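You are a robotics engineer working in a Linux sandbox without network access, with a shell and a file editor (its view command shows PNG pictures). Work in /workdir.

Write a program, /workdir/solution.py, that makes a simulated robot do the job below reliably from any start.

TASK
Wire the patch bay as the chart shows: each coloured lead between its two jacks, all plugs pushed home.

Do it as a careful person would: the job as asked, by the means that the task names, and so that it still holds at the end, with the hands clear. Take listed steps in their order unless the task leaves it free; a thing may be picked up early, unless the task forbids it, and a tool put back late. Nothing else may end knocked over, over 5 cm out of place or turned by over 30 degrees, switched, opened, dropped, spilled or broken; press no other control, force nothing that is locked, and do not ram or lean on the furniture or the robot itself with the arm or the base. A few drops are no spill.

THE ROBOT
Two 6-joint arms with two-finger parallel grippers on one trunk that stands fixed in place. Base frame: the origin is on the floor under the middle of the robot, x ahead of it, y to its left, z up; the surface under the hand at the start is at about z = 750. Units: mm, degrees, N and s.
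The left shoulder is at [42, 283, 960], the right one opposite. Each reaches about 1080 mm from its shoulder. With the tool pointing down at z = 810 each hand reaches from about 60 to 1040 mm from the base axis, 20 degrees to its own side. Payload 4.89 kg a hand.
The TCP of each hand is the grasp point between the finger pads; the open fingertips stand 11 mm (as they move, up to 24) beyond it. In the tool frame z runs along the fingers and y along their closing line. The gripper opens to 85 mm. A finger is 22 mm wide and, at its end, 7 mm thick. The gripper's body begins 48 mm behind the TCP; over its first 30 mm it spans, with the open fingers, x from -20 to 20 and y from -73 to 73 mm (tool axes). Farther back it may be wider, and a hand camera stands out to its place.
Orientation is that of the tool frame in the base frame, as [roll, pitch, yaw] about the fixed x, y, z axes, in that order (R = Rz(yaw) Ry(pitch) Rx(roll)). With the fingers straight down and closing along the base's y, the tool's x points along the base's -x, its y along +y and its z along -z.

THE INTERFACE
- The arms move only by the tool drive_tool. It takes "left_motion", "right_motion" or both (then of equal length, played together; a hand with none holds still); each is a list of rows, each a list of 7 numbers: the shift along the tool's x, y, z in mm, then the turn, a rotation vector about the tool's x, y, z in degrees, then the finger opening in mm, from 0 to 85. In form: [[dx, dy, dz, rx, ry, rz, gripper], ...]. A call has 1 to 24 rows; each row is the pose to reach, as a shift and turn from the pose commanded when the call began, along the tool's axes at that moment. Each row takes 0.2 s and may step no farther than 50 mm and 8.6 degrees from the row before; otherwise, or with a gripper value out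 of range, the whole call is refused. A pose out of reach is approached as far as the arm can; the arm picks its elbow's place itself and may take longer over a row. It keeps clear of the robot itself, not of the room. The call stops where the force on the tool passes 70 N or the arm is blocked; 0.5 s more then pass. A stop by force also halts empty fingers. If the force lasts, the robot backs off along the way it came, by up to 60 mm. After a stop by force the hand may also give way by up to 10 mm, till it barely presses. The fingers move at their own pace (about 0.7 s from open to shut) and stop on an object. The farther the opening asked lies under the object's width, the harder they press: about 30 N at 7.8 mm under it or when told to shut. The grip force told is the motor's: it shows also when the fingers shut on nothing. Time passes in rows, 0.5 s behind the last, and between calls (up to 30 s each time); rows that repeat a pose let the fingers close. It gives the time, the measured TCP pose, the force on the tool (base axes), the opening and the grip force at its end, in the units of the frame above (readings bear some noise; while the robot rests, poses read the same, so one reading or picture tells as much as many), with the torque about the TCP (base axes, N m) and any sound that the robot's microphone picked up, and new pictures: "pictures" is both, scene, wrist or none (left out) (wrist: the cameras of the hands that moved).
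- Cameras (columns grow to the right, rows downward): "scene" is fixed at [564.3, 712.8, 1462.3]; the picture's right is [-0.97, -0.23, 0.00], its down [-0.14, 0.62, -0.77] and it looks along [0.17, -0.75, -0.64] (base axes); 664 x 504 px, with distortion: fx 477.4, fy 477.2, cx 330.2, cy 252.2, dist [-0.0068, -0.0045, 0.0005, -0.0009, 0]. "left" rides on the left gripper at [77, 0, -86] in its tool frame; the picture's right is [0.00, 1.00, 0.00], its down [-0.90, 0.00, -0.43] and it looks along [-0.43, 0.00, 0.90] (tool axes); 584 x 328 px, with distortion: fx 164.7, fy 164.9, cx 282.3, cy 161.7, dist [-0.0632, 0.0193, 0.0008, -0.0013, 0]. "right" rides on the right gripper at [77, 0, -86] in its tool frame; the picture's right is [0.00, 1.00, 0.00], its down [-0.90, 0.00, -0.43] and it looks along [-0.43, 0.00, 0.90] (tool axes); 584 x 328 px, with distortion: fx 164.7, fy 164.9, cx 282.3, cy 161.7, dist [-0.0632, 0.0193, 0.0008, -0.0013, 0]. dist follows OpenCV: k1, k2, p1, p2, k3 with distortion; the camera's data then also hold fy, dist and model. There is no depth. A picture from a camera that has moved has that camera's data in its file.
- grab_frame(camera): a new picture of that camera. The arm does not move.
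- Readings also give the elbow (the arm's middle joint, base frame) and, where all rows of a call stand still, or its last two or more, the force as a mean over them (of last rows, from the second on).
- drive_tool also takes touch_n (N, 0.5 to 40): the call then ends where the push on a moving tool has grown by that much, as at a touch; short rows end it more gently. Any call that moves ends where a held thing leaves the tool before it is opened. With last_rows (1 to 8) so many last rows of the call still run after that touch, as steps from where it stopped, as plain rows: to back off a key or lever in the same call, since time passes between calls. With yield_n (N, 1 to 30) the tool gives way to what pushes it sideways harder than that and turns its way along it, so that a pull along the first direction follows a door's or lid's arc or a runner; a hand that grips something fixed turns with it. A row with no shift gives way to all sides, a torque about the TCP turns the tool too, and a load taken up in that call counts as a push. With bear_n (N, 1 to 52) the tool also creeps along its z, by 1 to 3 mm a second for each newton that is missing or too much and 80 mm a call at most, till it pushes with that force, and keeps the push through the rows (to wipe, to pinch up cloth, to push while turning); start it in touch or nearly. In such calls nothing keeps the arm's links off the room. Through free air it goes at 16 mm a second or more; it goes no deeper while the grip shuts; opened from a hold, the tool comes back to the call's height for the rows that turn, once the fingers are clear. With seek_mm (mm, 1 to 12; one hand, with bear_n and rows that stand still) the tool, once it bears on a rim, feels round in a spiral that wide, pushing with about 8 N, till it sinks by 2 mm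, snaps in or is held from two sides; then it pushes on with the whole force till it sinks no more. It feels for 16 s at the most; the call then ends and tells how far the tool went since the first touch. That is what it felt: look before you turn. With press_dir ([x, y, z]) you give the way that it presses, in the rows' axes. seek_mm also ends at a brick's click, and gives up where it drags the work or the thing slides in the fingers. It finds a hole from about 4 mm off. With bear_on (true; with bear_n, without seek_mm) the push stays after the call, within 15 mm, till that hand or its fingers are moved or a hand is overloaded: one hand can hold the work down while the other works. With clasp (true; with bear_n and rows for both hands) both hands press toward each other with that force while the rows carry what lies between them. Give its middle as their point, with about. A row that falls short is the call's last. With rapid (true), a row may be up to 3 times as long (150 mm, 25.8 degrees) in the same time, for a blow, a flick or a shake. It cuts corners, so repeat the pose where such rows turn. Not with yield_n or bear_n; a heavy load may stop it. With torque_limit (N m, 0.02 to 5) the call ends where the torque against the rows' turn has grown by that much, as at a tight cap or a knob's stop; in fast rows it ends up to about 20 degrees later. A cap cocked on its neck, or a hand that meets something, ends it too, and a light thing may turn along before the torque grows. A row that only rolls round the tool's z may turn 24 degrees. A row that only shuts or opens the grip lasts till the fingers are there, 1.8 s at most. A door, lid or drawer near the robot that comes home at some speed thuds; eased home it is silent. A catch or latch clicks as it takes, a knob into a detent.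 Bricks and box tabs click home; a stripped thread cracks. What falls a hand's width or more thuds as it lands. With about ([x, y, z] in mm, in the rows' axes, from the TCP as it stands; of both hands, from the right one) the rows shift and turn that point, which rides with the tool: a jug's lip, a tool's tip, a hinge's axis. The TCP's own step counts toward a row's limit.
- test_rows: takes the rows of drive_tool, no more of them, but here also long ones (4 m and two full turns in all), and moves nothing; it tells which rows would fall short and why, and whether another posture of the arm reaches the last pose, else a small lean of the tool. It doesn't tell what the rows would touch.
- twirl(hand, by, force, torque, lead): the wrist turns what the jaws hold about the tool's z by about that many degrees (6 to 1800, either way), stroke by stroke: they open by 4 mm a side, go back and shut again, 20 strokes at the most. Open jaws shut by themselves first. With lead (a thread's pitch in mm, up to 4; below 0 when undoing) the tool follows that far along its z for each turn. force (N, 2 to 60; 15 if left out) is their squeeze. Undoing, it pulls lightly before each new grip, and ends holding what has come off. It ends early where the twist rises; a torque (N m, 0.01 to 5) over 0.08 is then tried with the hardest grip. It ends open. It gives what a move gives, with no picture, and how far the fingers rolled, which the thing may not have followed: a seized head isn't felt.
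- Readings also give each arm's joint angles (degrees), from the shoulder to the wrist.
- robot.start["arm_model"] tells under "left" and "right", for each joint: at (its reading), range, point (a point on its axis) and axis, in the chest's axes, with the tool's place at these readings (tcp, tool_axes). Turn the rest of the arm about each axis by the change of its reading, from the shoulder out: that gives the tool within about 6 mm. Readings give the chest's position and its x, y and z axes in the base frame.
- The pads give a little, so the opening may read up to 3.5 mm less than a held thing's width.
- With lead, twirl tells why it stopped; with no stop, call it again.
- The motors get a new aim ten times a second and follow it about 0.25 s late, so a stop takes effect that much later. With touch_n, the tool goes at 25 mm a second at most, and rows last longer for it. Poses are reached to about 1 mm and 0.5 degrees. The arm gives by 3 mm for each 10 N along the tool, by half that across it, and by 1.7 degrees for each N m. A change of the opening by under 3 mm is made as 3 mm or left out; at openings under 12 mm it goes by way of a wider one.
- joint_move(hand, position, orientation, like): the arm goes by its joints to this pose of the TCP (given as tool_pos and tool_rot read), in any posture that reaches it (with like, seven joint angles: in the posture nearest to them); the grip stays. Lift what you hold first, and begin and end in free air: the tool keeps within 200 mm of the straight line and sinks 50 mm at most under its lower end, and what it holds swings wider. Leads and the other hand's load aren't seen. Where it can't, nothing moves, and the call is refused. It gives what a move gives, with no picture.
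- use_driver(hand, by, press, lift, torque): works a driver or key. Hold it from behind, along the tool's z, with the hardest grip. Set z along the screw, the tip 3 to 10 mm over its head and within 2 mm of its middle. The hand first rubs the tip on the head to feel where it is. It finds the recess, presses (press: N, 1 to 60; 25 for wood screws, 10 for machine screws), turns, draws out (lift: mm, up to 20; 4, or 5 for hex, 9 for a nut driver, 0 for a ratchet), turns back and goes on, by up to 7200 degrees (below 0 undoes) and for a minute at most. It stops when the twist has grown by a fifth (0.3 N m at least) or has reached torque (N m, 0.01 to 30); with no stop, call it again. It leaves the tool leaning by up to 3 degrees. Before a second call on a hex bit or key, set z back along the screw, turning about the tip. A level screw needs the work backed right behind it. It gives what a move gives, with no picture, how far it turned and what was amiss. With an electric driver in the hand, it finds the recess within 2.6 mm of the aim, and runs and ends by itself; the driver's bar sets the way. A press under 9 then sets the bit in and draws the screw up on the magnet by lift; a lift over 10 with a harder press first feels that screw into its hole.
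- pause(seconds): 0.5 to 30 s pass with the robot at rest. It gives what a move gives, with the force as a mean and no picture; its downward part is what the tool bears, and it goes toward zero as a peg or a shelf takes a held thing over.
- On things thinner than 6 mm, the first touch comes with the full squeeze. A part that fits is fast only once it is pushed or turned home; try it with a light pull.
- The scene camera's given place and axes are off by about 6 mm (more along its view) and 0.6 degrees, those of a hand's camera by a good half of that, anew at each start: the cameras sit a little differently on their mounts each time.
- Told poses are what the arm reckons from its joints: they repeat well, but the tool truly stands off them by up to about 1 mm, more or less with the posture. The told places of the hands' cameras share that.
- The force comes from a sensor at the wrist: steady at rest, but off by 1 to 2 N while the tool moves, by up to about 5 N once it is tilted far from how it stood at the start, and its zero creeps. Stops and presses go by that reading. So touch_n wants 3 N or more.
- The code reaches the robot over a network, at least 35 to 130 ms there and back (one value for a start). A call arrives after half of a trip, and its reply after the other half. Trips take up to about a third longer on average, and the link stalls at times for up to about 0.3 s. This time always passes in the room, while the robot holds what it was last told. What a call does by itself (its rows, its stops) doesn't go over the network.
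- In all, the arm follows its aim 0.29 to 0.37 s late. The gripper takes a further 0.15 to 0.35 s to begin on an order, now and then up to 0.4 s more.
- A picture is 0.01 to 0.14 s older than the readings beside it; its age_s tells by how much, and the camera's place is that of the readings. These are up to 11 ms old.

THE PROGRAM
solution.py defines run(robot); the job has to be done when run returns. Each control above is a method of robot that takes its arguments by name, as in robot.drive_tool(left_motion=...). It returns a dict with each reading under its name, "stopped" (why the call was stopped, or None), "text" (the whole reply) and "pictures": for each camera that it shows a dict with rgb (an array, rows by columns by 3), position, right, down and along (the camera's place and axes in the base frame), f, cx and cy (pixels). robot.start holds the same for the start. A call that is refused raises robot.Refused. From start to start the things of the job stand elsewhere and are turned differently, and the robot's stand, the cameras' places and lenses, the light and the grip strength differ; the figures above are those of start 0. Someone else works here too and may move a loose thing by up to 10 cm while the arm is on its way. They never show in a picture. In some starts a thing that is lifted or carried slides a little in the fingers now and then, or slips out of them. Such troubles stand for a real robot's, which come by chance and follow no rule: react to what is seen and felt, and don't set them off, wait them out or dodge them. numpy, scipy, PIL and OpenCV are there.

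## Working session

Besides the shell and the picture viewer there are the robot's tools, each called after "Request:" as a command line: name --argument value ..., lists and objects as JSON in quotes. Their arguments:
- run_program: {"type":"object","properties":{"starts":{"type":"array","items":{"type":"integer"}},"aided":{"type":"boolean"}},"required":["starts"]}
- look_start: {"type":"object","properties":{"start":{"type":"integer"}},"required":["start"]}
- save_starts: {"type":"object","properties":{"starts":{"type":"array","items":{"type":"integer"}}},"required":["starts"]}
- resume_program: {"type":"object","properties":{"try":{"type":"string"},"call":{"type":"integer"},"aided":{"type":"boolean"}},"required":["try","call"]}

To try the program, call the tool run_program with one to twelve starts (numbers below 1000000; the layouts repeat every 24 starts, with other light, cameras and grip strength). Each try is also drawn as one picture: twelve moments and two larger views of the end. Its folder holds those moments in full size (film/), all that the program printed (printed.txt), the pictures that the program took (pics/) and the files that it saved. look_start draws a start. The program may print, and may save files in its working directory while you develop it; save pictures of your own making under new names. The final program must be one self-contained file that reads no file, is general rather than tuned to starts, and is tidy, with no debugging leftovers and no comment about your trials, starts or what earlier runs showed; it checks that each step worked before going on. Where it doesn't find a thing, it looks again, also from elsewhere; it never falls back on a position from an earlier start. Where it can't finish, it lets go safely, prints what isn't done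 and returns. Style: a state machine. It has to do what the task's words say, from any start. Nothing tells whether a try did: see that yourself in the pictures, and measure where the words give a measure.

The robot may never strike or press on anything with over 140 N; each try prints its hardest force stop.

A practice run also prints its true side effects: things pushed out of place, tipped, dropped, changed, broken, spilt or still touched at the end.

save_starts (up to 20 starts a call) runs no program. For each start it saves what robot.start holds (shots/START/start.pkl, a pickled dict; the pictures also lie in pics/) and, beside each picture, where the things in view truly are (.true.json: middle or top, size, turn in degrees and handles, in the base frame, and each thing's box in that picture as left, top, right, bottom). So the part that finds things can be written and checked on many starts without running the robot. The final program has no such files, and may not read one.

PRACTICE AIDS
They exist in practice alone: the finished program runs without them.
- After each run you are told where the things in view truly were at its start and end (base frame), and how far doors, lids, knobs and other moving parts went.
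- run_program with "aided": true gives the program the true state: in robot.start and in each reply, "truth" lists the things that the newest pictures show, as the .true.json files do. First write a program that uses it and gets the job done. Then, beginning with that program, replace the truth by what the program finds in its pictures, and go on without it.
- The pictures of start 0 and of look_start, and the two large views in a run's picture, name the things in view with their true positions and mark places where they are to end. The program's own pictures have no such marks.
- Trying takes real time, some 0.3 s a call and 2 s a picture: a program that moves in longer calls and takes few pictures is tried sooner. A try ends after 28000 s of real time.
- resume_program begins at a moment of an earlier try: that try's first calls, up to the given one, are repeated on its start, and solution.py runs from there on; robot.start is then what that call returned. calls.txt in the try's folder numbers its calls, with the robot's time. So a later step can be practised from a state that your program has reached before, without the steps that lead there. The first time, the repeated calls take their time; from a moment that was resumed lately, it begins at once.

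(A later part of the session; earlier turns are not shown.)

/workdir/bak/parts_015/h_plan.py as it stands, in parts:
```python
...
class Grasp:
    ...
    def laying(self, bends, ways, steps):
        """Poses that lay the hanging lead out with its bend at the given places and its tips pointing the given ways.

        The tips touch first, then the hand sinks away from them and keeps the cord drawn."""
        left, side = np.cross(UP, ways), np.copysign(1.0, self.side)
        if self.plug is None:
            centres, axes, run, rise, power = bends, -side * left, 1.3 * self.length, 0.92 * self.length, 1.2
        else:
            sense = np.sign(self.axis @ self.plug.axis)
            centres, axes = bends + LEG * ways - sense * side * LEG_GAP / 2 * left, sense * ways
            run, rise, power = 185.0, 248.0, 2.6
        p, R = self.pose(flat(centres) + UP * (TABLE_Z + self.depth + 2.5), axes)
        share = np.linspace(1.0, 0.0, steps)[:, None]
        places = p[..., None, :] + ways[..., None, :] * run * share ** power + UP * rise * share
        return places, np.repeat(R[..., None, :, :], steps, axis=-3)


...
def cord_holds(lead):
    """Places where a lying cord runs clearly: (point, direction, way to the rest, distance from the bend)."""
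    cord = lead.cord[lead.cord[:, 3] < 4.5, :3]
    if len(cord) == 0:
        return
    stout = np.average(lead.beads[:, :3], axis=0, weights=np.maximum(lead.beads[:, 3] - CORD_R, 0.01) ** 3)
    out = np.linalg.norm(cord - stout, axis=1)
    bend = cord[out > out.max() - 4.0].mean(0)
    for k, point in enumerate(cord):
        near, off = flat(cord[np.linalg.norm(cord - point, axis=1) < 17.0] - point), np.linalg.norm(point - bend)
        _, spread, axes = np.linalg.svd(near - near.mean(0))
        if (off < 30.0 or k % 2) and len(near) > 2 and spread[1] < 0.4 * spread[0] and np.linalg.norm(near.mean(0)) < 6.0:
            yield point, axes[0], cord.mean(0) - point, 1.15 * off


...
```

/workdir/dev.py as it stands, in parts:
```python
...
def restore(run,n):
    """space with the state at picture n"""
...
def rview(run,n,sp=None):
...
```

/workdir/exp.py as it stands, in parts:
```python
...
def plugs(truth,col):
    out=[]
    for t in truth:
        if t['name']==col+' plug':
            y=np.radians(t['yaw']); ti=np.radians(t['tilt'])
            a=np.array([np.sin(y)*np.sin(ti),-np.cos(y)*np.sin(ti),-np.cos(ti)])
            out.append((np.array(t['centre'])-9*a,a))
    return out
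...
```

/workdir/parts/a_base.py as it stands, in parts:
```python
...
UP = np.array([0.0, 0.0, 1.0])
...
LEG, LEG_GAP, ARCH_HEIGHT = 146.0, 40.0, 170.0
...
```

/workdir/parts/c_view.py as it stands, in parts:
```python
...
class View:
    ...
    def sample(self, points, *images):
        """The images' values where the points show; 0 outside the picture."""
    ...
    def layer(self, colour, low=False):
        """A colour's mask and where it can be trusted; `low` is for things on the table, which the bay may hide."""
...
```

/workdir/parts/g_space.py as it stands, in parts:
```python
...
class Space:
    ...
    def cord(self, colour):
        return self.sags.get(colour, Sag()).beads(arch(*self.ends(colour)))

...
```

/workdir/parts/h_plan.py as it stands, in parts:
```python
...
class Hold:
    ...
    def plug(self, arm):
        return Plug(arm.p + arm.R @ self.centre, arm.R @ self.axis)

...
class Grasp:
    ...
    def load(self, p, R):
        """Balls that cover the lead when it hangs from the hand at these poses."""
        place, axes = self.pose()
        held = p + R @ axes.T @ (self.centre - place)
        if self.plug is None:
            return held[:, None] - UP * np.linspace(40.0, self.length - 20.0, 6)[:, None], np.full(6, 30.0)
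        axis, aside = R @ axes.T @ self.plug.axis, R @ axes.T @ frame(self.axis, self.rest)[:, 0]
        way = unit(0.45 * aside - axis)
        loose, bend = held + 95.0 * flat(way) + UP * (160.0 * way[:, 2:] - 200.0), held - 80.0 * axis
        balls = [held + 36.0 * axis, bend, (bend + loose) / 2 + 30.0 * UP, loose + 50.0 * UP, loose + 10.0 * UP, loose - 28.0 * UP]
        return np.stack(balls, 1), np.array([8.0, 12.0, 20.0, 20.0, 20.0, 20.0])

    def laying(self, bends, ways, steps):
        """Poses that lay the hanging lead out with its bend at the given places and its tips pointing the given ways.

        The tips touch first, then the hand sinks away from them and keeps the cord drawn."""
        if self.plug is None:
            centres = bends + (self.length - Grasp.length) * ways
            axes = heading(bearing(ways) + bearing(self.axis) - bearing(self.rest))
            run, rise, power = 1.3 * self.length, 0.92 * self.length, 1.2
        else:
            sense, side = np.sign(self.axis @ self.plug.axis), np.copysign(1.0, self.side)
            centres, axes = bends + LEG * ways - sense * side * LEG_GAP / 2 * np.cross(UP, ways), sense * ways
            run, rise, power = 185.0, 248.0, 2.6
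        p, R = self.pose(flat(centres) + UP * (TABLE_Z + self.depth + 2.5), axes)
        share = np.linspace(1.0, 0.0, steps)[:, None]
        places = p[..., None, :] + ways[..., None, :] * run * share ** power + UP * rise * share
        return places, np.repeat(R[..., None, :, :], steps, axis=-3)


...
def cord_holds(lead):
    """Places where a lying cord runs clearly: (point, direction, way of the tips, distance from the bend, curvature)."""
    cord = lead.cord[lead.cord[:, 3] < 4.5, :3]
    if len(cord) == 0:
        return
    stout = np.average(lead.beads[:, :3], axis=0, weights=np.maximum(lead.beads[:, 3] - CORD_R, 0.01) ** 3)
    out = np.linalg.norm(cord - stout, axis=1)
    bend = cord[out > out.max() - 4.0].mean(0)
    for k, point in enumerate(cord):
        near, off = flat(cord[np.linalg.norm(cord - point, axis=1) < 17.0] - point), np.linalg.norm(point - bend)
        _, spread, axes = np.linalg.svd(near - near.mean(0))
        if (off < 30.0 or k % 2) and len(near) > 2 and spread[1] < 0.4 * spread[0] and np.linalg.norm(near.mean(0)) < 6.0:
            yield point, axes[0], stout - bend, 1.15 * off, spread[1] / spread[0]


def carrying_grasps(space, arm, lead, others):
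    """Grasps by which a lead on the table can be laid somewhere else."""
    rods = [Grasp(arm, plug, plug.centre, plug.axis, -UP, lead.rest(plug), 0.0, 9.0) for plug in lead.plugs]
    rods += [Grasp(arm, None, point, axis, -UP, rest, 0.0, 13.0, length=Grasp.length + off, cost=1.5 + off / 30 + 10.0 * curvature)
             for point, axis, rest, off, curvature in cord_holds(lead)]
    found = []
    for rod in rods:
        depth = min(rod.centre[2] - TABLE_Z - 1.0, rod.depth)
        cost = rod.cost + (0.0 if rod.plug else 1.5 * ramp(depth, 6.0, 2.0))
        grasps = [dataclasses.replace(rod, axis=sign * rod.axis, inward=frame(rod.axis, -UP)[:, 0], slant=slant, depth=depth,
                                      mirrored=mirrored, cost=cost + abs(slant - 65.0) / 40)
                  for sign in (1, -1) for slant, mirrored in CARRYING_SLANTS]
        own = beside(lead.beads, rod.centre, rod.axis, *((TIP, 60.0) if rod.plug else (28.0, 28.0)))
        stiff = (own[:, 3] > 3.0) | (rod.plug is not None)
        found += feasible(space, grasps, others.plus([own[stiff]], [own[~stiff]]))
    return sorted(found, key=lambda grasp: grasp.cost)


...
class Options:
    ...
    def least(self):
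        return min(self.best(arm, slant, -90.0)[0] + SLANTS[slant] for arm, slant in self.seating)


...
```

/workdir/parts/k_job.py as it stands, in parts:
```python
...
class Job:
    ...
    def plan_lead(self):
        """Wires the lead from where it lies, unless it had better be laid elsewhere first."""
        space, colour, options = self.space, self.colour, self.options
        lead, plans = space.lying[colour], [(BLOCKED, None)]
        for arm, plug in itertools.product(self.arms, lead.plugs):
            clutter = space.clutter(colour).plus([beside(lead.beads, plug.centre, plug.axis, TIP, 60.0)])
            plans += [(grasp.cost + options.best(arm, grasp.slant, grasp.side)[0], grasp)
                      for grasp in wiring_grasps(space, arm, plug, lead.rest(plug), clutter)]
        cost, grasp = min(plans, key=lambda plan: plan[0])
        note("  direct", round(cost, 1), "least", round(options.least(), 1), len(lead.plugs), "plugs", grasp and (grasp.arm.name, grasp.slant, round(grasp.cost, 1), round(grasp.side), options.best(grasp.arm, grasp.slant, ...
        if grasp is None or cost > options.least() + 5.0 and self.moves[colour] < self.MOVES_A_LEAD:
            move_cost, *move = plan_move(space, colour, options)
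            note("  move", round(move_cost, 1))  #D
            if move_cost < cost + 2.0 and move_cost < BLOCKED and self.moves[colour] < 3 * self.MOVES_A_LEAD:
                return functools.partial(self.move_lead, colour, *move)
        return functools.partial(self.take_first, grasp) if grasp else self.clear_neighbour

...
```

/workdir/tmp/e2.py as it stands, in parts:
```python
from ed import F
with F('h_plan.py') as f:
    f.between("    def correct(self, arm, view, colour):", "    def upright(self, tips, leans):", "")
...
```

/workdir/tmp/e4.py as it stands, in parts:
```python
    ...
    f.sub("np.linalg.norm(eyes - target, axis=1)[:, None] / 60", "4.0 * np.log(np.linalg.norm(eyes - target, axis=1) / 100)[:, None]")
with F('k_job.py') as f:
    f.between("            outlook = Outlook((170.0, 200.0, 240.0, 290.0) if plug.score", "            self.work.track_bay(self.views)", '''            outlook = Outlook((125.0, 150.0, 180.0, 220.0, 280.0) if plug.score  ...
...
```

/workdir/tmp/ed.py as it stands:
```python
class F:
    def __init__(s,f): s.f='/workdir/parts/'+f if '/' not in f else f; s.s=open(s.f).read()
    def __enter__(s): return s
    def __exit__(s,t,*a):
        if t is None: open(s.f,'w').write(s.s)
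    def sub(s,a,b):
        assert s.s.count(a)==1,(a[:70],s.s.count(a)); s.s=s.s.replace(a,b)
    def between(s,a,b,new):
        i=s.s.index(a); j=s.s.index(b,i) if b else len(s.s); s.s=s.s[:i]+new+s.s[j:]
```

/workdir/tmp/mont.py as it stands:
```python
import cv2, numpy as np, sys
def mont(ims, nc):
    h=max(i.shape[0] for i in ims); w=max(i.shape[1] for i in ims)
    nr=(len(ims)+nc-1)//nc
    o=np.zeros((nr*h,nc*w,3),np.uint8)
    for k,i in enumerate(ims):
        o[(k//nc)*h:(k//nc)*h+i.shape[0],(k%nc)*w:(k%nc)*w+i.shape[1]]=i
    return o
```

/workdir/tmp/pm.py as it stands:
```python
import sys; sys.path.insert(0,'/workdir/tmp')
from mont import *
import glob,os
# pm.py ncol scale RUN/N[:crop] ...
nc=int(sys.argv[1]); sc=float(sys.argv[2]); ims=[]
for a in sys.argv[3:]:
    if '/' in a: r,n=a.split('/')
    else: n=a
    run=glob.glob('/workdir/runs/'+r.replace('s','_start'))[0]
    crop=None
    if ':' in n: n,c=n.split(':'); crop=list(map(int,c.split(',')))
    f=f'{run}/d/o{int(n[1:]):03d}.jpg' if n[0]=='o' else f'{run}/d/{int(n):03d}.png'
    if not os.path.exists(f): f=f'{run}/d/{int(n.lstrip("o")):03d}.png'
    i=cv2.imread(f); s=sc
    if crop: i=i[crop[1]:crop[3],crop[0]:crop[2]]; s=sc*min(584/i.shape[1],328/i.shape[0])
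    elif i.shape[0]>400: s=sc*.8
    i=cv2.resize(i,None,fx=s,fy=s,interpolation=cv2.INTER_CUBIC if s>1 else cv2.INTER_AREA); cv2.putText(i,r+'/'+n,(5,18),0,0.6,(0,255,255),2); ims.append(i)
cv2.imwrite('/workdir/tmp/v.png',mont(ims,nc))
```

View /workdir/tmp/v.png

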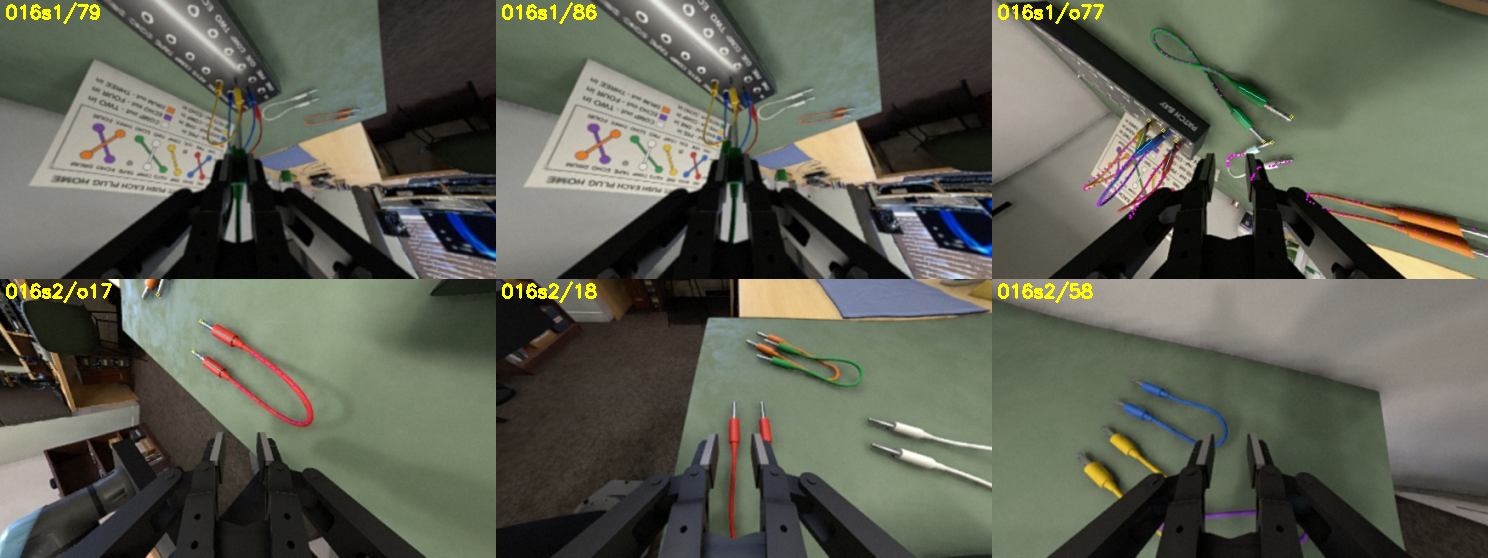

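```bash
cd /workdir; cat > tmp/b9.py <<'EOF'
from dev import *
run='016_start2'
for n in (15,17,18,57,58):
    sp=restore(run,n+1); v=rview(run,n,sp); print(n,v.camera.name,v.camera.gain.round(2),round(v.mat_level,2),v.camera.mount.round(1))
    for c in ('red','blue','orange','yellow'):
        for p in sp.lying[c].plugs[:1]:
            print('   ',c,v.sample(p.centre[None],v.hsv).round(2),v.sample(p.centre[None],v.layer(c,True)).round(2))
sp=restore('016_start1',79); v=rview('016_start1',79,sp); a=[a for a in sp.arms if a.name==v.d['cam']][0]
for t in v.truth:
    if 'green' in t['name']: print(t['name'],t['centre'],t.get('tilt'),((np.array(t['centre'])-a.p)@a.R).round())
EOF
./py tmp/b9.py; grep -h "STATE move_lead blue" -A3 runs/016_start2/log.txt | cut -c1-150; grep -h "grasp green\|direct" runs/016_start1/log.txt | sed -n '6,12p' | cut -c1-150;  python3 tmp/pm.py 3 0.85 016s1/o67 016s1/o69 016s1/73 016s1/o74 016s1/80 016s1/o84
```

```text
15 left [1.01 1.   0.96] 0.52 [-0.2  0.6  5.1  0.  -0.2  0.2]
    red [[4.55 0.67 0.9 ]] [[1. 1.]]
[ 333.7 c132 p57] STATE move_lead blue
[ 333.7 c132 p57]   grasp blue right cord 222 42 False 4.5 [ 784. -464.  768.] to [663. -78. 757.] -90
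[ 333.7 c132 p57]     route right [0, 18, 25, 1] [(0.5, 0.1), (12.4, 2.1), (0.8, 0.1)]
[ 343.0 c135 p58] SETBACK the cord is not where it was
[ 542.3 c242 p67]   direct 7.2 least 0.6 2 plugs ('right', 35.0, 6.6, -83, (0.5901281642968738, 225.0))
[ 542.3 c242 p67]   grasp green left cord 242 70 False 3.5 [735.  37. 763.] to [743. -35. 757.] 105
[ 588.0 c260 p72]   direct 1000.0 least 0.6 2 plugs None
[ 588.0 c260 p72]   grasp green left cord 238 70 False 3.0 [718.   4. 781.] to [718.   2. 757.] 90
[ 631.3 c278 p77]   direct 1.1 least 0.6 2 plugs ('right', 35.0, 0.5, -90, (0.5901281642968738, 225.0))
[ 702.5 c305 p84]   direct 4.2 least 0.6 2 plugs ('right', 35.0, 3.6, -90, (0.5901281642968738, 225.0))
[ 782.4 c334 p91]   direct 5.6 least 0.6 2 plugs ('right', 35.0, 5.0, -90, (0.5901281642968738, 225.0))Traceback (most recent call last):
  File "/workdir/tmp/b9.py", line 6, in <module>
    for p in sp.lying[c].plugs[:1]:
             ~~~~~~~~^^^
KeyError: 'orange'
```

View /workdir/tmp/v.png

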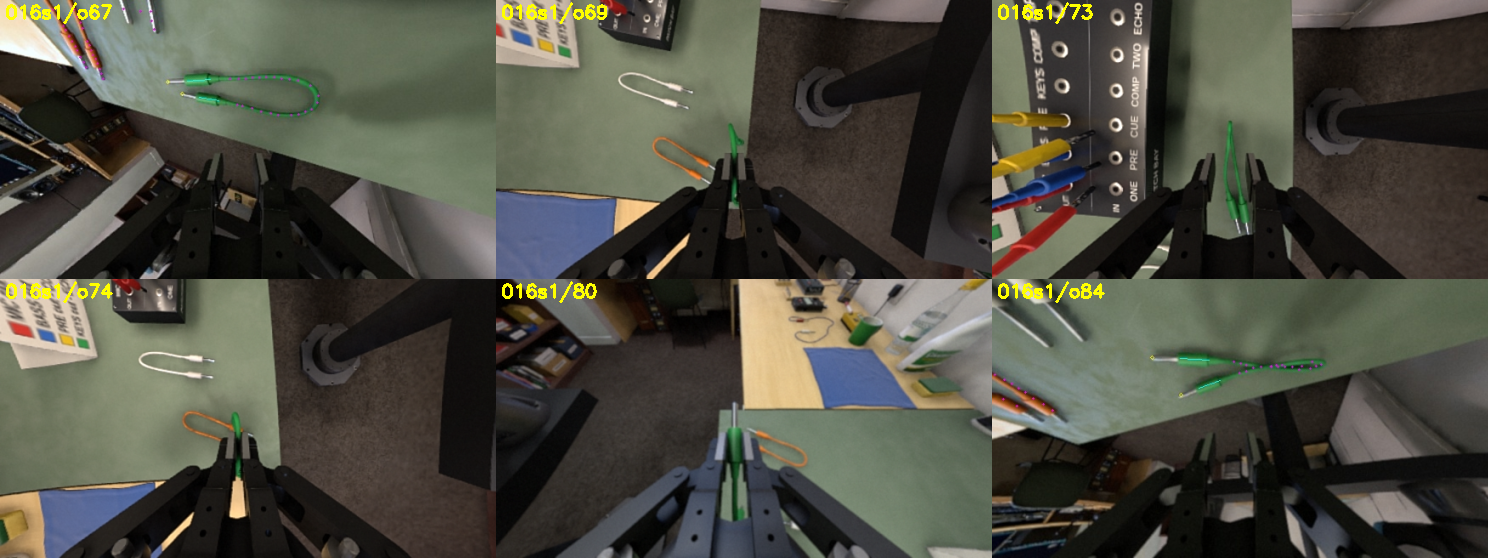

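```bash
cd /workdir; sed -i "s/for c in ('red','blue','orange','yellow'):/for c in ('red','blue'):/" tmp/b9.py; ./py tmp/b9.py; cd tmp; cat > e5.py <<'EOF'
from ed import F
with F('h_plan.py') as f:
    f.between("        if self.plug is None:\n            centres = bends + (self.length", "            run, rise, power = 185.0", '''        left, side = np.cross(UP, ways), np.copysign(1.0, self.side)
        if self.plug is None:
            centres, axes, run, rise, power = bends, -side * left, 1.3 * self.length, 0.92 * self.length, 1.2
        else:
            sense = np.sign(self.axis @ self.plug.axis)
            centres, axes = bends + LEG * ways - sense * side * LEG_GAP / 2 * left, sense * ways
''')
    f.sub("way of the tips, distance", "way to the rest, distance")
    f.sub("yield point, axes[0], stout - bend,", "yield point, axes[0], cord.mean(0) - point,")
    f.sub("cost=1.5 + off / 30 + 10.0 * curvature)", "cost=3.5 + off / 20 + 6.0 * curvature)")
with F('k_job.py') as f:
    f.sub("options.least() + 5.0 and", "options.least() + 7.0 and")
    f.sub("if move_cost < cost + 2.0 and", "if move_cost < cost and")
EOF
python3 e5.py
```

```text
15 left [1.01 1.   0.96] 0.52 [-0.2  0.6  5.1  0.  -0.2  0.2]
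    red [[4.55 0.67 0.9 ]] [[1. 1.]]
17 left [1.01 1.   0.97] 0.52 [-0.2  0.6  5.1  0.  -0.2  0.2]
    red [[2.77 0.65 0.96]] [[1. 1.]]
18 right [1.01 1.   0.98] 0.52 [ 3.6 -4.   4.9  0.   0.2  0.1]
    red [[4.44 0.75 0.69]] [[1. 1.]]
57 right [1.01 1.   1.  ] 0.4 [ 3.6 -4.   4.9  0.   0.2  0.1]
    blue [[158.98   0.16   0.34]] [[0.13 1.  ]]
58 right [1.01 1.   1.  ] 0.39 [ 3.6 -4.   4.9  0.   0.2  0.1]
    blue [[219.45   0.64   0.64]] [[1. 1.]]
green lead [826.0, -67.0, 1103.0] None [-45. -10. -42.]
green plug [837.0, -47.0, 1006.0] 13 [-8. -3. 50.]
green plug [821.0, -59.0, 1019.0] 5 [ 1. -0. 28.]
```

```bash
cd /workdir && wc -l parts/* && ls && ls tmp | head -100
```

```text
   206 parts/a_base.py
    82 parts/b_hand.py
   153 parts/c_view.py
   225 parts/d_room.py
   333 parts/e_leads.py
   135 parts/f_arm.py
   313 parts/g_space.py
   353 parts/h_plan.py
    92 parts/i_seat.py
   184 parts/j_work.py
   446 parts/k_job.py
  2522 total
__pycache__
bak
build.py
dev.py
devhead.py
exp.py
kin.py
lib0.py
parts
pics
py
runs
shots
solution.py
start0
tmp
__pycache__
a1.py
a2.py
a3.py
a4.py
a5.py
b1.py
b2.py
b3.py
b4.py
b5.py
b6.py
b7.py
b8.py
b9.py
crossings.txt
e1.py
e2.py
e3.py
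e4.py
e5.py
ed.py
lg
m0.png
m1.png
m2.png
m3.png
mont.py
o1.txt
o2.txt
p.py
pm.py
rod.py
sb
sl
t1.py
t2.py
t3.py
t4.py
t5.py
t6.py
t7.py
t_seq.py
ts.py
v.png
v.py
v1.png
x_abort.py
x_flip.py
x_hang.py
```

```bash
cd /workdir && cat parts/k_job.py
```

```text
# -------------------------------------------------------------------- the job

class Job:
    """The state machine. Each state does one step, checks it and returns the next state."""
    SETBACKS_A_ROUND, ROUNDS, MOVES_A_LEAD = 8, 2, 3

    def __init__(self, robot):
        self.work = Work(robot)
        self.space, self.arms = self.work.space, self.work.arms
        self.wiring = {}
        self.colour = self.options = self.jack = self.lean = None
        self.grasp = self.hold = self.carried = None
        self.views, self.fumbles = [], 0
        self.setbacks, self.moves, self.misses = collections.Counter(), collections.Counter(), collections.Counter()
        self.leans, self.standing = collections.defaultdict(list), set()
        self.searched, self.urgent, self.inspections = set(), [], 0

    def run(self):
        state = self.survey
        while state is not None:
            note("STATE", getattr(state, "func", state).__name__, self.colour)  #D
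            try:
                state = state()
            except Exception as setback:
                note("SETBACK", setback if isinstance(setback, Setback) else "BUG " + _tb.format_exc())  #D
                self.setbacks[self.colour] += 1
                if self.setbacks[self.colour] >= 2 * self.ROUNDS * self.SETBACKS_A_ROUND:
                    state = self.finish
                else:
                    state = self.shake_off if isinstance(setback, Snag) and self.grasp is None else self.recover

    def open_jacks(self, colour):
        return [jack for jack in self.wiring[colour] if jack not in self.space.seated]

    def unstarted(self):
        return [colour for colour in self.wiring if not self.space.jacks_of(colour)]

    # .................................................................. survey

    def survey(self):
        """Finds the bay and the chart, and reads the chart twice alike."""
        readings = []
        for view in self.work.sweep():
            self.work.find_fixtures(view)
            reading = self.space.chart and self.space.chart.read(view)
            if reading and reading in readings and self.space.bay:
                self.wiring = reading
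                note(reading)  #D
                return self.calibrate
            readings.append(reading)
        raise Setback("the bay or the chart could not be made out")

    def calibrate(self):
        failures = []
        for arm in self.arms[::-1]:
            try:
                self.work.calibrate(arm)
            except Setback as setback:
                failures.append(setback)
        if len(failures) == len(self.arms):
            self.wiring = {}
            raise failures[0]
        self.work.align_scene()
        return self.choose_lead

    def turn(self, colour):
        """The back row is filled first, from left to right; then the loose plugs are taken from right to left."""
        column = min(self.wiring[colour])[1]
        order = (1, -column) if colour in self.standing else (0, column)
        return self.setbacks[colour] // self.SETBACKS_A_ROUND, colour not in self.urgent[-1:], order

    def doubted(self):
        return [colour for colour, plug in self.space.loose.items() if not plug.score and colour not in self.searched]

    def choose_lead(self):
        space = self.space
        view = self.work.overview()
        moved = self.work.find_fixtures(view)
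        self.work.sense_leads([view], self.unstarted())
        if moved:
            self.work.locate_bay()
            self.searched.clear()
        self.work.sense_standing([view], self.searched)
        waiting = [colour for colour in self.wiring if self.open_jacks(colour) and self.turn(colour)[0] < self.ROUNDS]
        if not waiting:
            return self.inspect
        if self.doubted():
            self.colour = self.doubted()[-1]
            return self.check_second
        self.colour = colour = min(waiting, key=self.turn)
        self.options = Options(space, colour, min(self.wiring[colour]), self.leans[colour])
        if not space.jacks_of(colour):
            return self.find_lead
        if self.misses[colour] >= 3:
            return self.unplug
        return self.take_second if colour in self.standing else self.accept_second

    # ..................................................... a lead on the table

    def study(self, colour):
        """Looks at a lead on the table, and at its neighbours, from three sides."""
        self.views = []
        near = Outlook((170.0, 210.0, 270.0), (42.0, 56.0, 70.0, 84.0))
        for outlook in (Outlook((230.0, 280.0, 340.0), (58.0, 70.0, 84.0)), near, near):
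            lead = self.space.lying[colour]
            self.views.append(self.work.look_at(lead.beads[:, :3], outlook, self.views))
            self.work.sense_leads(self.views, self.unstarted(), lead.middle)
            if colour not in self.space.lying:
                raise Setback(f"the {colour} lead is not where it was")

    def find_lead(self):
        if self.colour not in self.space.lying:
            for view in self.work.sweep():
                self.work.sense_leads([view], self.unstarted())
                if self.colour in self.space.lying:
                    break
            else:
                raise Setback(f"the {self.colour} lead is nowhere to be seen")
        self.study(self.colour)
        return self.plan_lead

    def plan_lead(self):
        """Wires the lead from where it lies, unless it had better be laid elsewhere first."""
        space, colour, options = self.space, self.colour, self.options
        lead, plans = space.lying[colour], [(BLOCKED, None)]
        for arm, plug in itertools.product(self.arms, lead.plugs):
            clutter = space.clutter(colour).plus([beside(lead.beads, plug.centre, plug.axis, TIP, 60.0)])
            plans += [(grasp.cost + options.best(arm, grasp.slant, grasp.side)[0], grasp)
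                      for grasp in wiring_grasps(space, arm, plug, lead.rest(plug), clutter)]
        cost, grasp = min(plans, key=lambda plan: plan[0])
        note("  direct", round(cost, 1), "least", round(options.least(), 1), len(lead.plugs), "plugs", grasp and (grasp.arm.name, grasp.slant, round(grasp.cost, 1), round(grasp.side), options.best(grasp.arm, grasp.slant, grasp.side)))  #D
        if grasp is None or cost > options.least() + 7.0 and self.moves[colour] < self.MOVES_A_LEAD:
            move_cost, *move = plan_move(space, colour, options)
            note("  move", round(move_cost, 1))  #D
            if move_cost < cost and move_cost < BLOCKED and self.moves[colour] < 3 * self.MOVES_A_LEAD:
                return functools.partial(self.move_lead, colour, *move)
        return functools.partial(self.take_first, grasp) if grasp else self.clear_neighbour

    def clear_neighbour(self):
        """Lays the lead that is most in the way somewhere else."""
        tree = cKDTree(self.space.lying[self.colour].beads[:, :3])
        nearness = {colour: np.sum(tree.query(lead.beads[:, :3])[0] < 45.0) for colour, lead in self.space.lying.items()}
        for colour in sorted(nearness, key=nearness.get, reverse=True):
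            if colour != self.colour and nearness[colour] and self.moves[colour] < 2 * self.MOVES_A_LEAD:
                self.study(colour)
                cost, *move = plan_move(self.space, colour)
                if cost < BLOCKED:
                    return functools.partial(self.move_lead, colour, *move)
        raise Setback("the lead cannot be taken hold of")

    def pinch(self, grasp, colour):
        """Goes in, with a last look on the way, and shuts the fingers."""
        arm, (p, R) = grasp.arm, grasp.pose()
        self.work.go(arm, backed_off(p, R), R)
        arm.grip(grasp.opening)
        view = self.work.look(arm)
        if grasp.plug:
            lying = grasp.plug.centre[2] < LYING_Z + 0.1
            plug = refine_plug([view, *self.views], colour, grasp.plug, lying, 2.0) if self.views else grasp.plug
            (fit,), (shown,) = outline_fit(view, colour, plug.centre[None], plug.axis[None], 2.5, lying)
            note("   last look", (plug.centre - grasp.plug.centre).round(1), round(angle_between(plug.axis, grasp.plug.axis), 1), round(fit, 2), round(shown, 2), "|", against(plug, view, colour))  #D
            if self.views and shown > 0.5 and fit < 0.2 * shown or np.linalg.norm(plug.centre - grasp.plug.centre) > 7.0:
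                raise Setback("the plug is not where it was")
            grasp = grasp.onto(plug)
            p, R = grasp.pose()
        elif view.sample(grasp.centre + 3.0 * sphere(20), view.mask(colour)).max() < 0.5:
            raise Setback("the cord is not where it was")
        self.grasp = grasp
        if self.space.jacks_of(colour):
            self.enter_cords(arm)
        arm.creep([backed_off(p, R, share) for share in (0.85, 0.65, 0.45, 0.3, 0.15, 0.0)], [R] * 6, 8.0)
        arm.settle(p, R)
        arm.grip(SHUT)
        note("   width", arm.width, arm.reply[arm.name + "_grasp_force"], (arm.p - p).round(1), arm.force.round(1))  #D
        low, high = (10.0, 16.0) if grasp.plug else (1.2, 7.0)
        if not low < arm.width < high:
            raise Setback(f"the fingers stopped at {arm.width:.0f} mm")
        self.hold = Hold(grasp.slant, grasp.depth)

    def enter_cords(self, arm):
        """From here on the hand may catch a cord or topple a loose plug."""
        arm.tether = arm.p
        self.searched.clear()

    def pick_up(self, grasp, colour):
        self.pinch(grasp, colour)
        self.carried = colour
        del self.space.lying[colour]
        grasp.arm.line(grasp.arm.p + 30.0 * UP, step=8.0)

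    def lay_down(self, bend, way):
        grasp, arm = self.grasp, self.grasp.arm
        places, axes = grasp.laying(bend, way, 20)
        self.work.go(arm, places[0], axes[0], grasp.load)
        self.work.look(arm)  #D
        arm.move(places[1:-1], axes[1:-1])
        arm.follow(*straight(arm.p, arm.R, places[-1], axes[-1], 4.0), touch_n=6.0)
        self.space.lying[self.carried] = Lead(beads(laid_out(bend, way), CORD_R))
        self.let_go(OPEN)

    def let_go(self, opening):
        arm = self.grasp.arm
        self.grasp = self.hold = self.carried = None
        self.fumbles = 0
        arm.grip(opening)
        arm.line(backed_off(arm.p, arm.R), step=12.0)

    def move_lead(self, colour, grasp, bend, way):
        note("  grasp", colour, grasp.arm.name, "plug" if grasp.plug else f"cord {grasp.length:.0f}", grasp.slant, grasp.mirrored, round(grasp.cost, 1), grasp.centre.round(), "to", bend.round(), round(bearing(way)))  #D
        self.moves[colour] += 1
        self.pick_up(grasp, colour)
        self.lay_down(bend, way)
        return self.find_lead

    def take_first(self, grasp):
        self.pick_up(grasp, self.colour)
        return self.bring_first

    def bring_first(self):
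        """Turns the held plug upright in front of the bay, sees how the lead hangs, and takes it over its jack."""
        grasp, arm, bay = self.grasp, self.grasp.arm, self.space.bay
        self.jack, lean = min(self.wiring[self.colour]), self.options.best(arm, grasp.slant, grasp.side)[1]
        shifts = np.array(list(itertools.product((-70.0, 0.0, 70.0, 140.0), (-90.0, -130.0, -180.0, -240.0), (180.0, 210.0, 240.0))))
        p, R = self.hold.upright(bay.jack(self.jack) + shifts @ bay.axes.T, lean)
        cost = self.space.cost(arm, p, R, arm.span, self.space.clutter(strict=True), 16.0, grasp.load)
        self.work.go(arm, p[np.argmin(cost + np.linalg.norm(shifts, axis=1) / 300)], R, grasp.load)
        arm.wait(1.0)
        held = self.hold.plug(arm)
        view = self.work.look(arm)
        note("   in hand", against(held, view, self.colour))  #D
        loose = hanging_plug(view, self.colour, held)
        if loose is None:
            raise Setback("the lead does not hang freely")
        self.grasp = grasp = dataclasses.replace(grasp, rest=grasp.pose()[1] @ arm.R.T @ flat(loose.centre - held.centre))
        cost, self.lean = self.options.best(arm, grasp.slant, grasp.side)
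        note("   side", round(grasp.side), round(cost, 1), self.jack, wrap(self.lean - bay.yaw).round())  #D
        if cost > self.options.least() + 20.0:
            raise Setback("the lead hangs the wrong way round")
        self.work.go(arm, *self.hold.upright(bay.jack(self.jack) + HOVER * UP, self.lean), grasp.load)
        arm.wait(1.0)
        return self.seat_plug

    # ........................................................ plugs on the bay

    def seat_plug(self):
        arm, space, colour = self.grasp.arm, self.space, self.colour
        self.work.track_bay([self.work.look(arm)])
        self.enter_cords(arm)
        arm.creep(*straight(arm.p, arm.R, *self.hold.upright(space.bay.jack(self.jack) + SKIM * UP, self.lean), 5.0), 9.0)
        view = self.work.look(arm)
        note("   in hand", against(self.hold.plug(arm), view, colour))  #D
        self.work.track_bay([view])
        self.enter_cords(arm)
        Seating(arm, self.hold, space.bay.jack(self.jack), self.lean).run()
        self.note_seated(self.jack, colour)
        if self.open_jacks(colour):
            space.loose[colour] = Plug(space.bay.jack(self.jack) + HANG_GAP * heading(self.lean + self.grasp.side) + TIP * UP, -UP, 0.0)
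            self.leans[colour].append(self.lean)
        self.let_go(NARROW)
        self.work.look(arm)  #D
        return self.choose_lead

    def note_seated(self, jack, colour):
        self.space.seated[jack], self.space.sags[colour] = colour, Sag()
        self.space.loose.pop(colour, None)
        self.misses[colour] = 0
        self.urgent = [other for other in self.urgent if other != colour]

    def locate_second(self):
        """Finds the loose plug of a lead whose other plug is home, and sees what has become of its neighbours."""
        space, colour = self.space, self.colour
        self.searched.add(colour)
        self.views = []
        while len(self.views) < 6:
            anchor, plug = space.ends(colour)
            ahead = (plug.centre - anchor.centre) @ space.bay.axes[:, 1] < 10.0 and len(self.views) < 4
            outlook = Outlook((125.0, 150.0, 180.0, 220.0, 280.0) if plug.score else (200.0, 240.0, 290.0), (36.0, 46.0, 56.0, 66.0),
                              50.0, 27.0, -space.bay.axes[:, 1] if ahead else None, anchor.centre)
            self.views.append(self.work.look_at(plug.at(np.array([-24.0, 0.0, 24.0])), outlook, self.views))
            self.work.track_bay(self.views)
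            found = loose_plugs(self.views, colour, space.bay, anchor) if len(self.views) > 1 else []
            if found:
                note("     ", against(found[0], self.views[-1], colour))  #D
                steady = np.linalg.norm(found[0].centre - plug.centre) < 3.0 and angle_between(found[0].axis, plug.axis) < 10.0
                space.loose[colour] = found[0]
                if steady and len(self.views) > 2 and found[0].score > 0.5:
                    self.work.sense_standing(self.views, self.searched)
                    show(self.views, space)  #D
                    return
        show(self.views, space)  #D
        self.misses[colour] += 1
        space.loose[colour].score = 0.0
        raise Setback("the loose plug was not found")

    def check_second(self):
        """Looks for a loose plug that has just been set down, or that no longer shows where it stood."""
        self.locate_second()
        if out_of_the_way(self.space, self.colour):
            self.standing.add(self.colour)
        return self.choose_lead

    def accept_second(self):
        """A loose plug may wait for its turn if it is out of the way; if not, the lead is set down afresh."""
        if not self.space.loose[self.colour].score:
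            self.locate_second()
        if not out_of_the_way(self.space, self.colour) and len(self.leans[self.colour]) < 3:
            return self.unplug
        self.standing.add(self.colour)
        return self.choose_lead

    def take_second(self):
        """Takes the loose plug and skims it to its jack, unless a neighbour had better go first."""
        space, colour = self.space, self.colour
        self.locate_second()
        if self.doubted():
            return self.choose_lead
        self.jack = self.open_jacks(colour)[0]
        cost, grasp, tips, leans = plan_second(space, colour, self.jack)
        note("  second plan", round(cost, 1), *(grasp and (grasp.arm.name, grasp.slant, round(grasp.cost, 1), grasp.opening, "leans", wrap(leans - space.bay.yaw).round().astype(int).tolist(), ((tips - space.bay.jack(space.jacks_of(colour)[0])) @ space.bay.axes)[:, :2].round().astype(int).tolist()) or ()))  #D
        for other in space.loose if cost > 14.0 else ():
            near = np.linalg.norm(space.ends(other)[0].centre - space.ends(colour)[0].centre) < 3.5 * PITCH
            if near and other != colour and other not in self.urgent and other in self.standing:
                later = plan_second(space.wired(other, self.open_jacks(other)[0]), colour, self.jack)[0]
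                note("  after", other, round(later, 1))  #D
                if later < cost - 8.0 and plan_second(space, other, self.open_jacks(other)[0])[0] < cost - 4.0:
                    self.urgent = [*(lead for lead in self.urgent if lead != colour), colour, other]
                    return self.choose_lead
        if cost > 70.0:
            self.misses[colour] += 1
            raise Setback("the loose plug cannot be brought to its jack")
        self.pinch(grasp, colour)
        arm, self.lean, space.sags[colour] = grasp.arm, leans[-1], Sag()
        space.loose[colour] = Plug(self.grasp.centre, self.grasp.axis, 0.0)
        arm.line(arm.p + lift_for(self.grasp.plug), step=5.0)
        places, axes = self.hold.upright(tips, leans)
        poses = [straight(*a, *b, 8.0, 5.0) for a, b in itertools.pairwise([(arm.p, arm.R), *zip(places, axes)])]
        arm.creep(*map(np.concatenate, zip(*poses)), 10.0)
        return self.seat_plug

    def unplug(self):
        """Draws the seated plug out again, so that the loose one hangs free and can be set down afresh."""
        space, colour = self.space, self.colour
        jack, lean = space.jacks_of(colour)[0], self.leans[colour][-1]
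        plug, clutter = seated_plug(space.bay, jack), space.clutter(colour)
        self.misses[colour] = 0
        self.leans[colour].append(lean)
        rest = flat(space.loose[colour].centre - plug.centre)
        grasps = [grasp for arm in self.arms for grasp in wiring_grasps(space, arm, plug, rest, clutter)]
        if not grasps:
            raise Setback("the seated plug cannot be taken hold of")
        grasp = min(grasps, key=lambda g: g.cost + angle_between(-g.inward, heading(lean)) / 10 + self.options.best(g.arm, g.slant, g.side)[0])
        self.views = []
        self.pinch(grasp, colour)
        arm = grasp.arm
        arm.line(arm.p + (SHAFT + SKIM) * UP, step=3.0)
        note("   pulled", arm.force.round(1), arm.width)  #D
        if arm.width < 10.0:
            raise Setback("the plug did not come out")
        del space.seated[jack], space.loose[colour]
        self.standing.discard(colour)
        self.carried = colour
        arm.line(arm.p + HOVER * UP)
        return self.bring_first

    # ................................................................ the end

    def put_back(self):
        """Lays the carried lead in the clear; if that fails again and again, it is lowered where it is."""
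        arm = self.grasp.arm
        self.fumbles += 1
        if self.fumbles > 3:
            self.carried = None
            arm.follow(*straight(arm.p, arm.R, arm.p - (arm.p[2] - TABLE_Z - 30.0) * UP, arm.R, 5.0), touch_n=5.0)
            return
        tip = self.hold.plug(arm).at(TIP)
        if self.space.bay.box().distance(tip) < HOVER - 10.0 and tip[2] > PANEL_Z - SHAFT:
            arm.line(arm.p + (PANEL_Z + HOVER - tip[2]) * UP, step=8.0)
        options = self.options if self.carried == self.colour and self.fumbles == 1 else None
        cost, bend, way = Places(self.space, self.carried, options).choose(self.grasp)
        if cost >= BLOCKED:
            raise Setback("there is no place to lay the lead")
        self.lay_down(bend, way)

    def shake_off(self):
        """Frees the fingers of a cord: they open wide, and from the second time on they also turn, one way and the other."""
        arm = next(arm for arm in self.arms if arm.tether is not None)
        if arm.opening == WIDE:
            arm.line(arm.p, arm.R @ spin(UP * 50.0 * (-1) ** sum(self.setbacks.values())))
        arm.grip(WIDE)
        return self.choose_lead

    def recover(self):
        """Puts down what the hand holds and draws back, so that the lead can be looked at afresh."""
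        if self.carried and self.grasp.arm.width > 1.2:
            self.put_back()
        if self.grasp is not None:
            if self.colour in self.space.loose and self.grasp.arm.width > 10.0 and self.hold:
                held = self.hold.plug(self.grasp.arm)
                self.space.loose[self.colour] = Plug(held.centre, held.axis, 0.0)
            self.let_go(OPEN)
        if self.wiring:
            return self.choose_lead
        return self.survey if self.setbacks[None] < 3 else self.finish

    def inspect(self):
        """Sees that each plug still stands in its jack; one that has come out is taken up again."""
        space = self.space
        self.inspections += 1
        if self.inspections > 2 or not space.seated:
            return self.finish
        views = self.work.view_bay(3)
        self.work.track_bay(views)
        for jack, colour in list(space.seated.items()):
            plug = seated_plug(space.bay, jack)
            rises = np.arange(-3.0, 28.0, 1.5)
            scores = plug_scores(views, colour, plug.at(-rises), np.tile(plug.axis, (len(rises), 1)))
            risen = rises[np.argmax(scores)] > 4.0 and scores.max() > max(0.5, scores[rises < 3.0].max() + 0.1)
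            emptied = sum(seen == jack for view in views for _, seen, _ in sight_jacks(view, space.bay, 3.0)) > 0 and absence(views, colour, plug, 3.0) > 0.4
            note("   inspect", jack, colour, rises[np.argmax(scores)], scores.max().round(2), absence(views, colour, plug, 3.0).round(2), risen, emptied)  #D
            if risen or emptied:
                del space.seated[jack]
                space.loose.pop(colour, None)
                if space.jacks_of(colour):
                    space.loose[colour] = Plug(plug.at(-rises[np.argmax(scores)]), plug.axis, 0.0)
                self.searched.clear()
        return self.choose_lead if any(self.open_jacks(colour) for colour in self.wiring) else self.finish

    def finish(self):
        for arm in self.arms:
            try:
                self.work.park(arm)
            except Setback as setback:
                print(f"The {arm.name} arm is not drawn back: {setback}")
        if not self.wiring:
            print("Not done: the bay or the chart could not be made out, so no lead is wired.")
        for colour in self.wiring:
            for row, column in self.open_jacks(colour):
                print(f"Not done: the {colour} plug in {('OUT', 'IN')[row]} jack {column + 1}.")
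        return None


def run(robot):
    watch(robot)  #D
    Job(robot).run()
```

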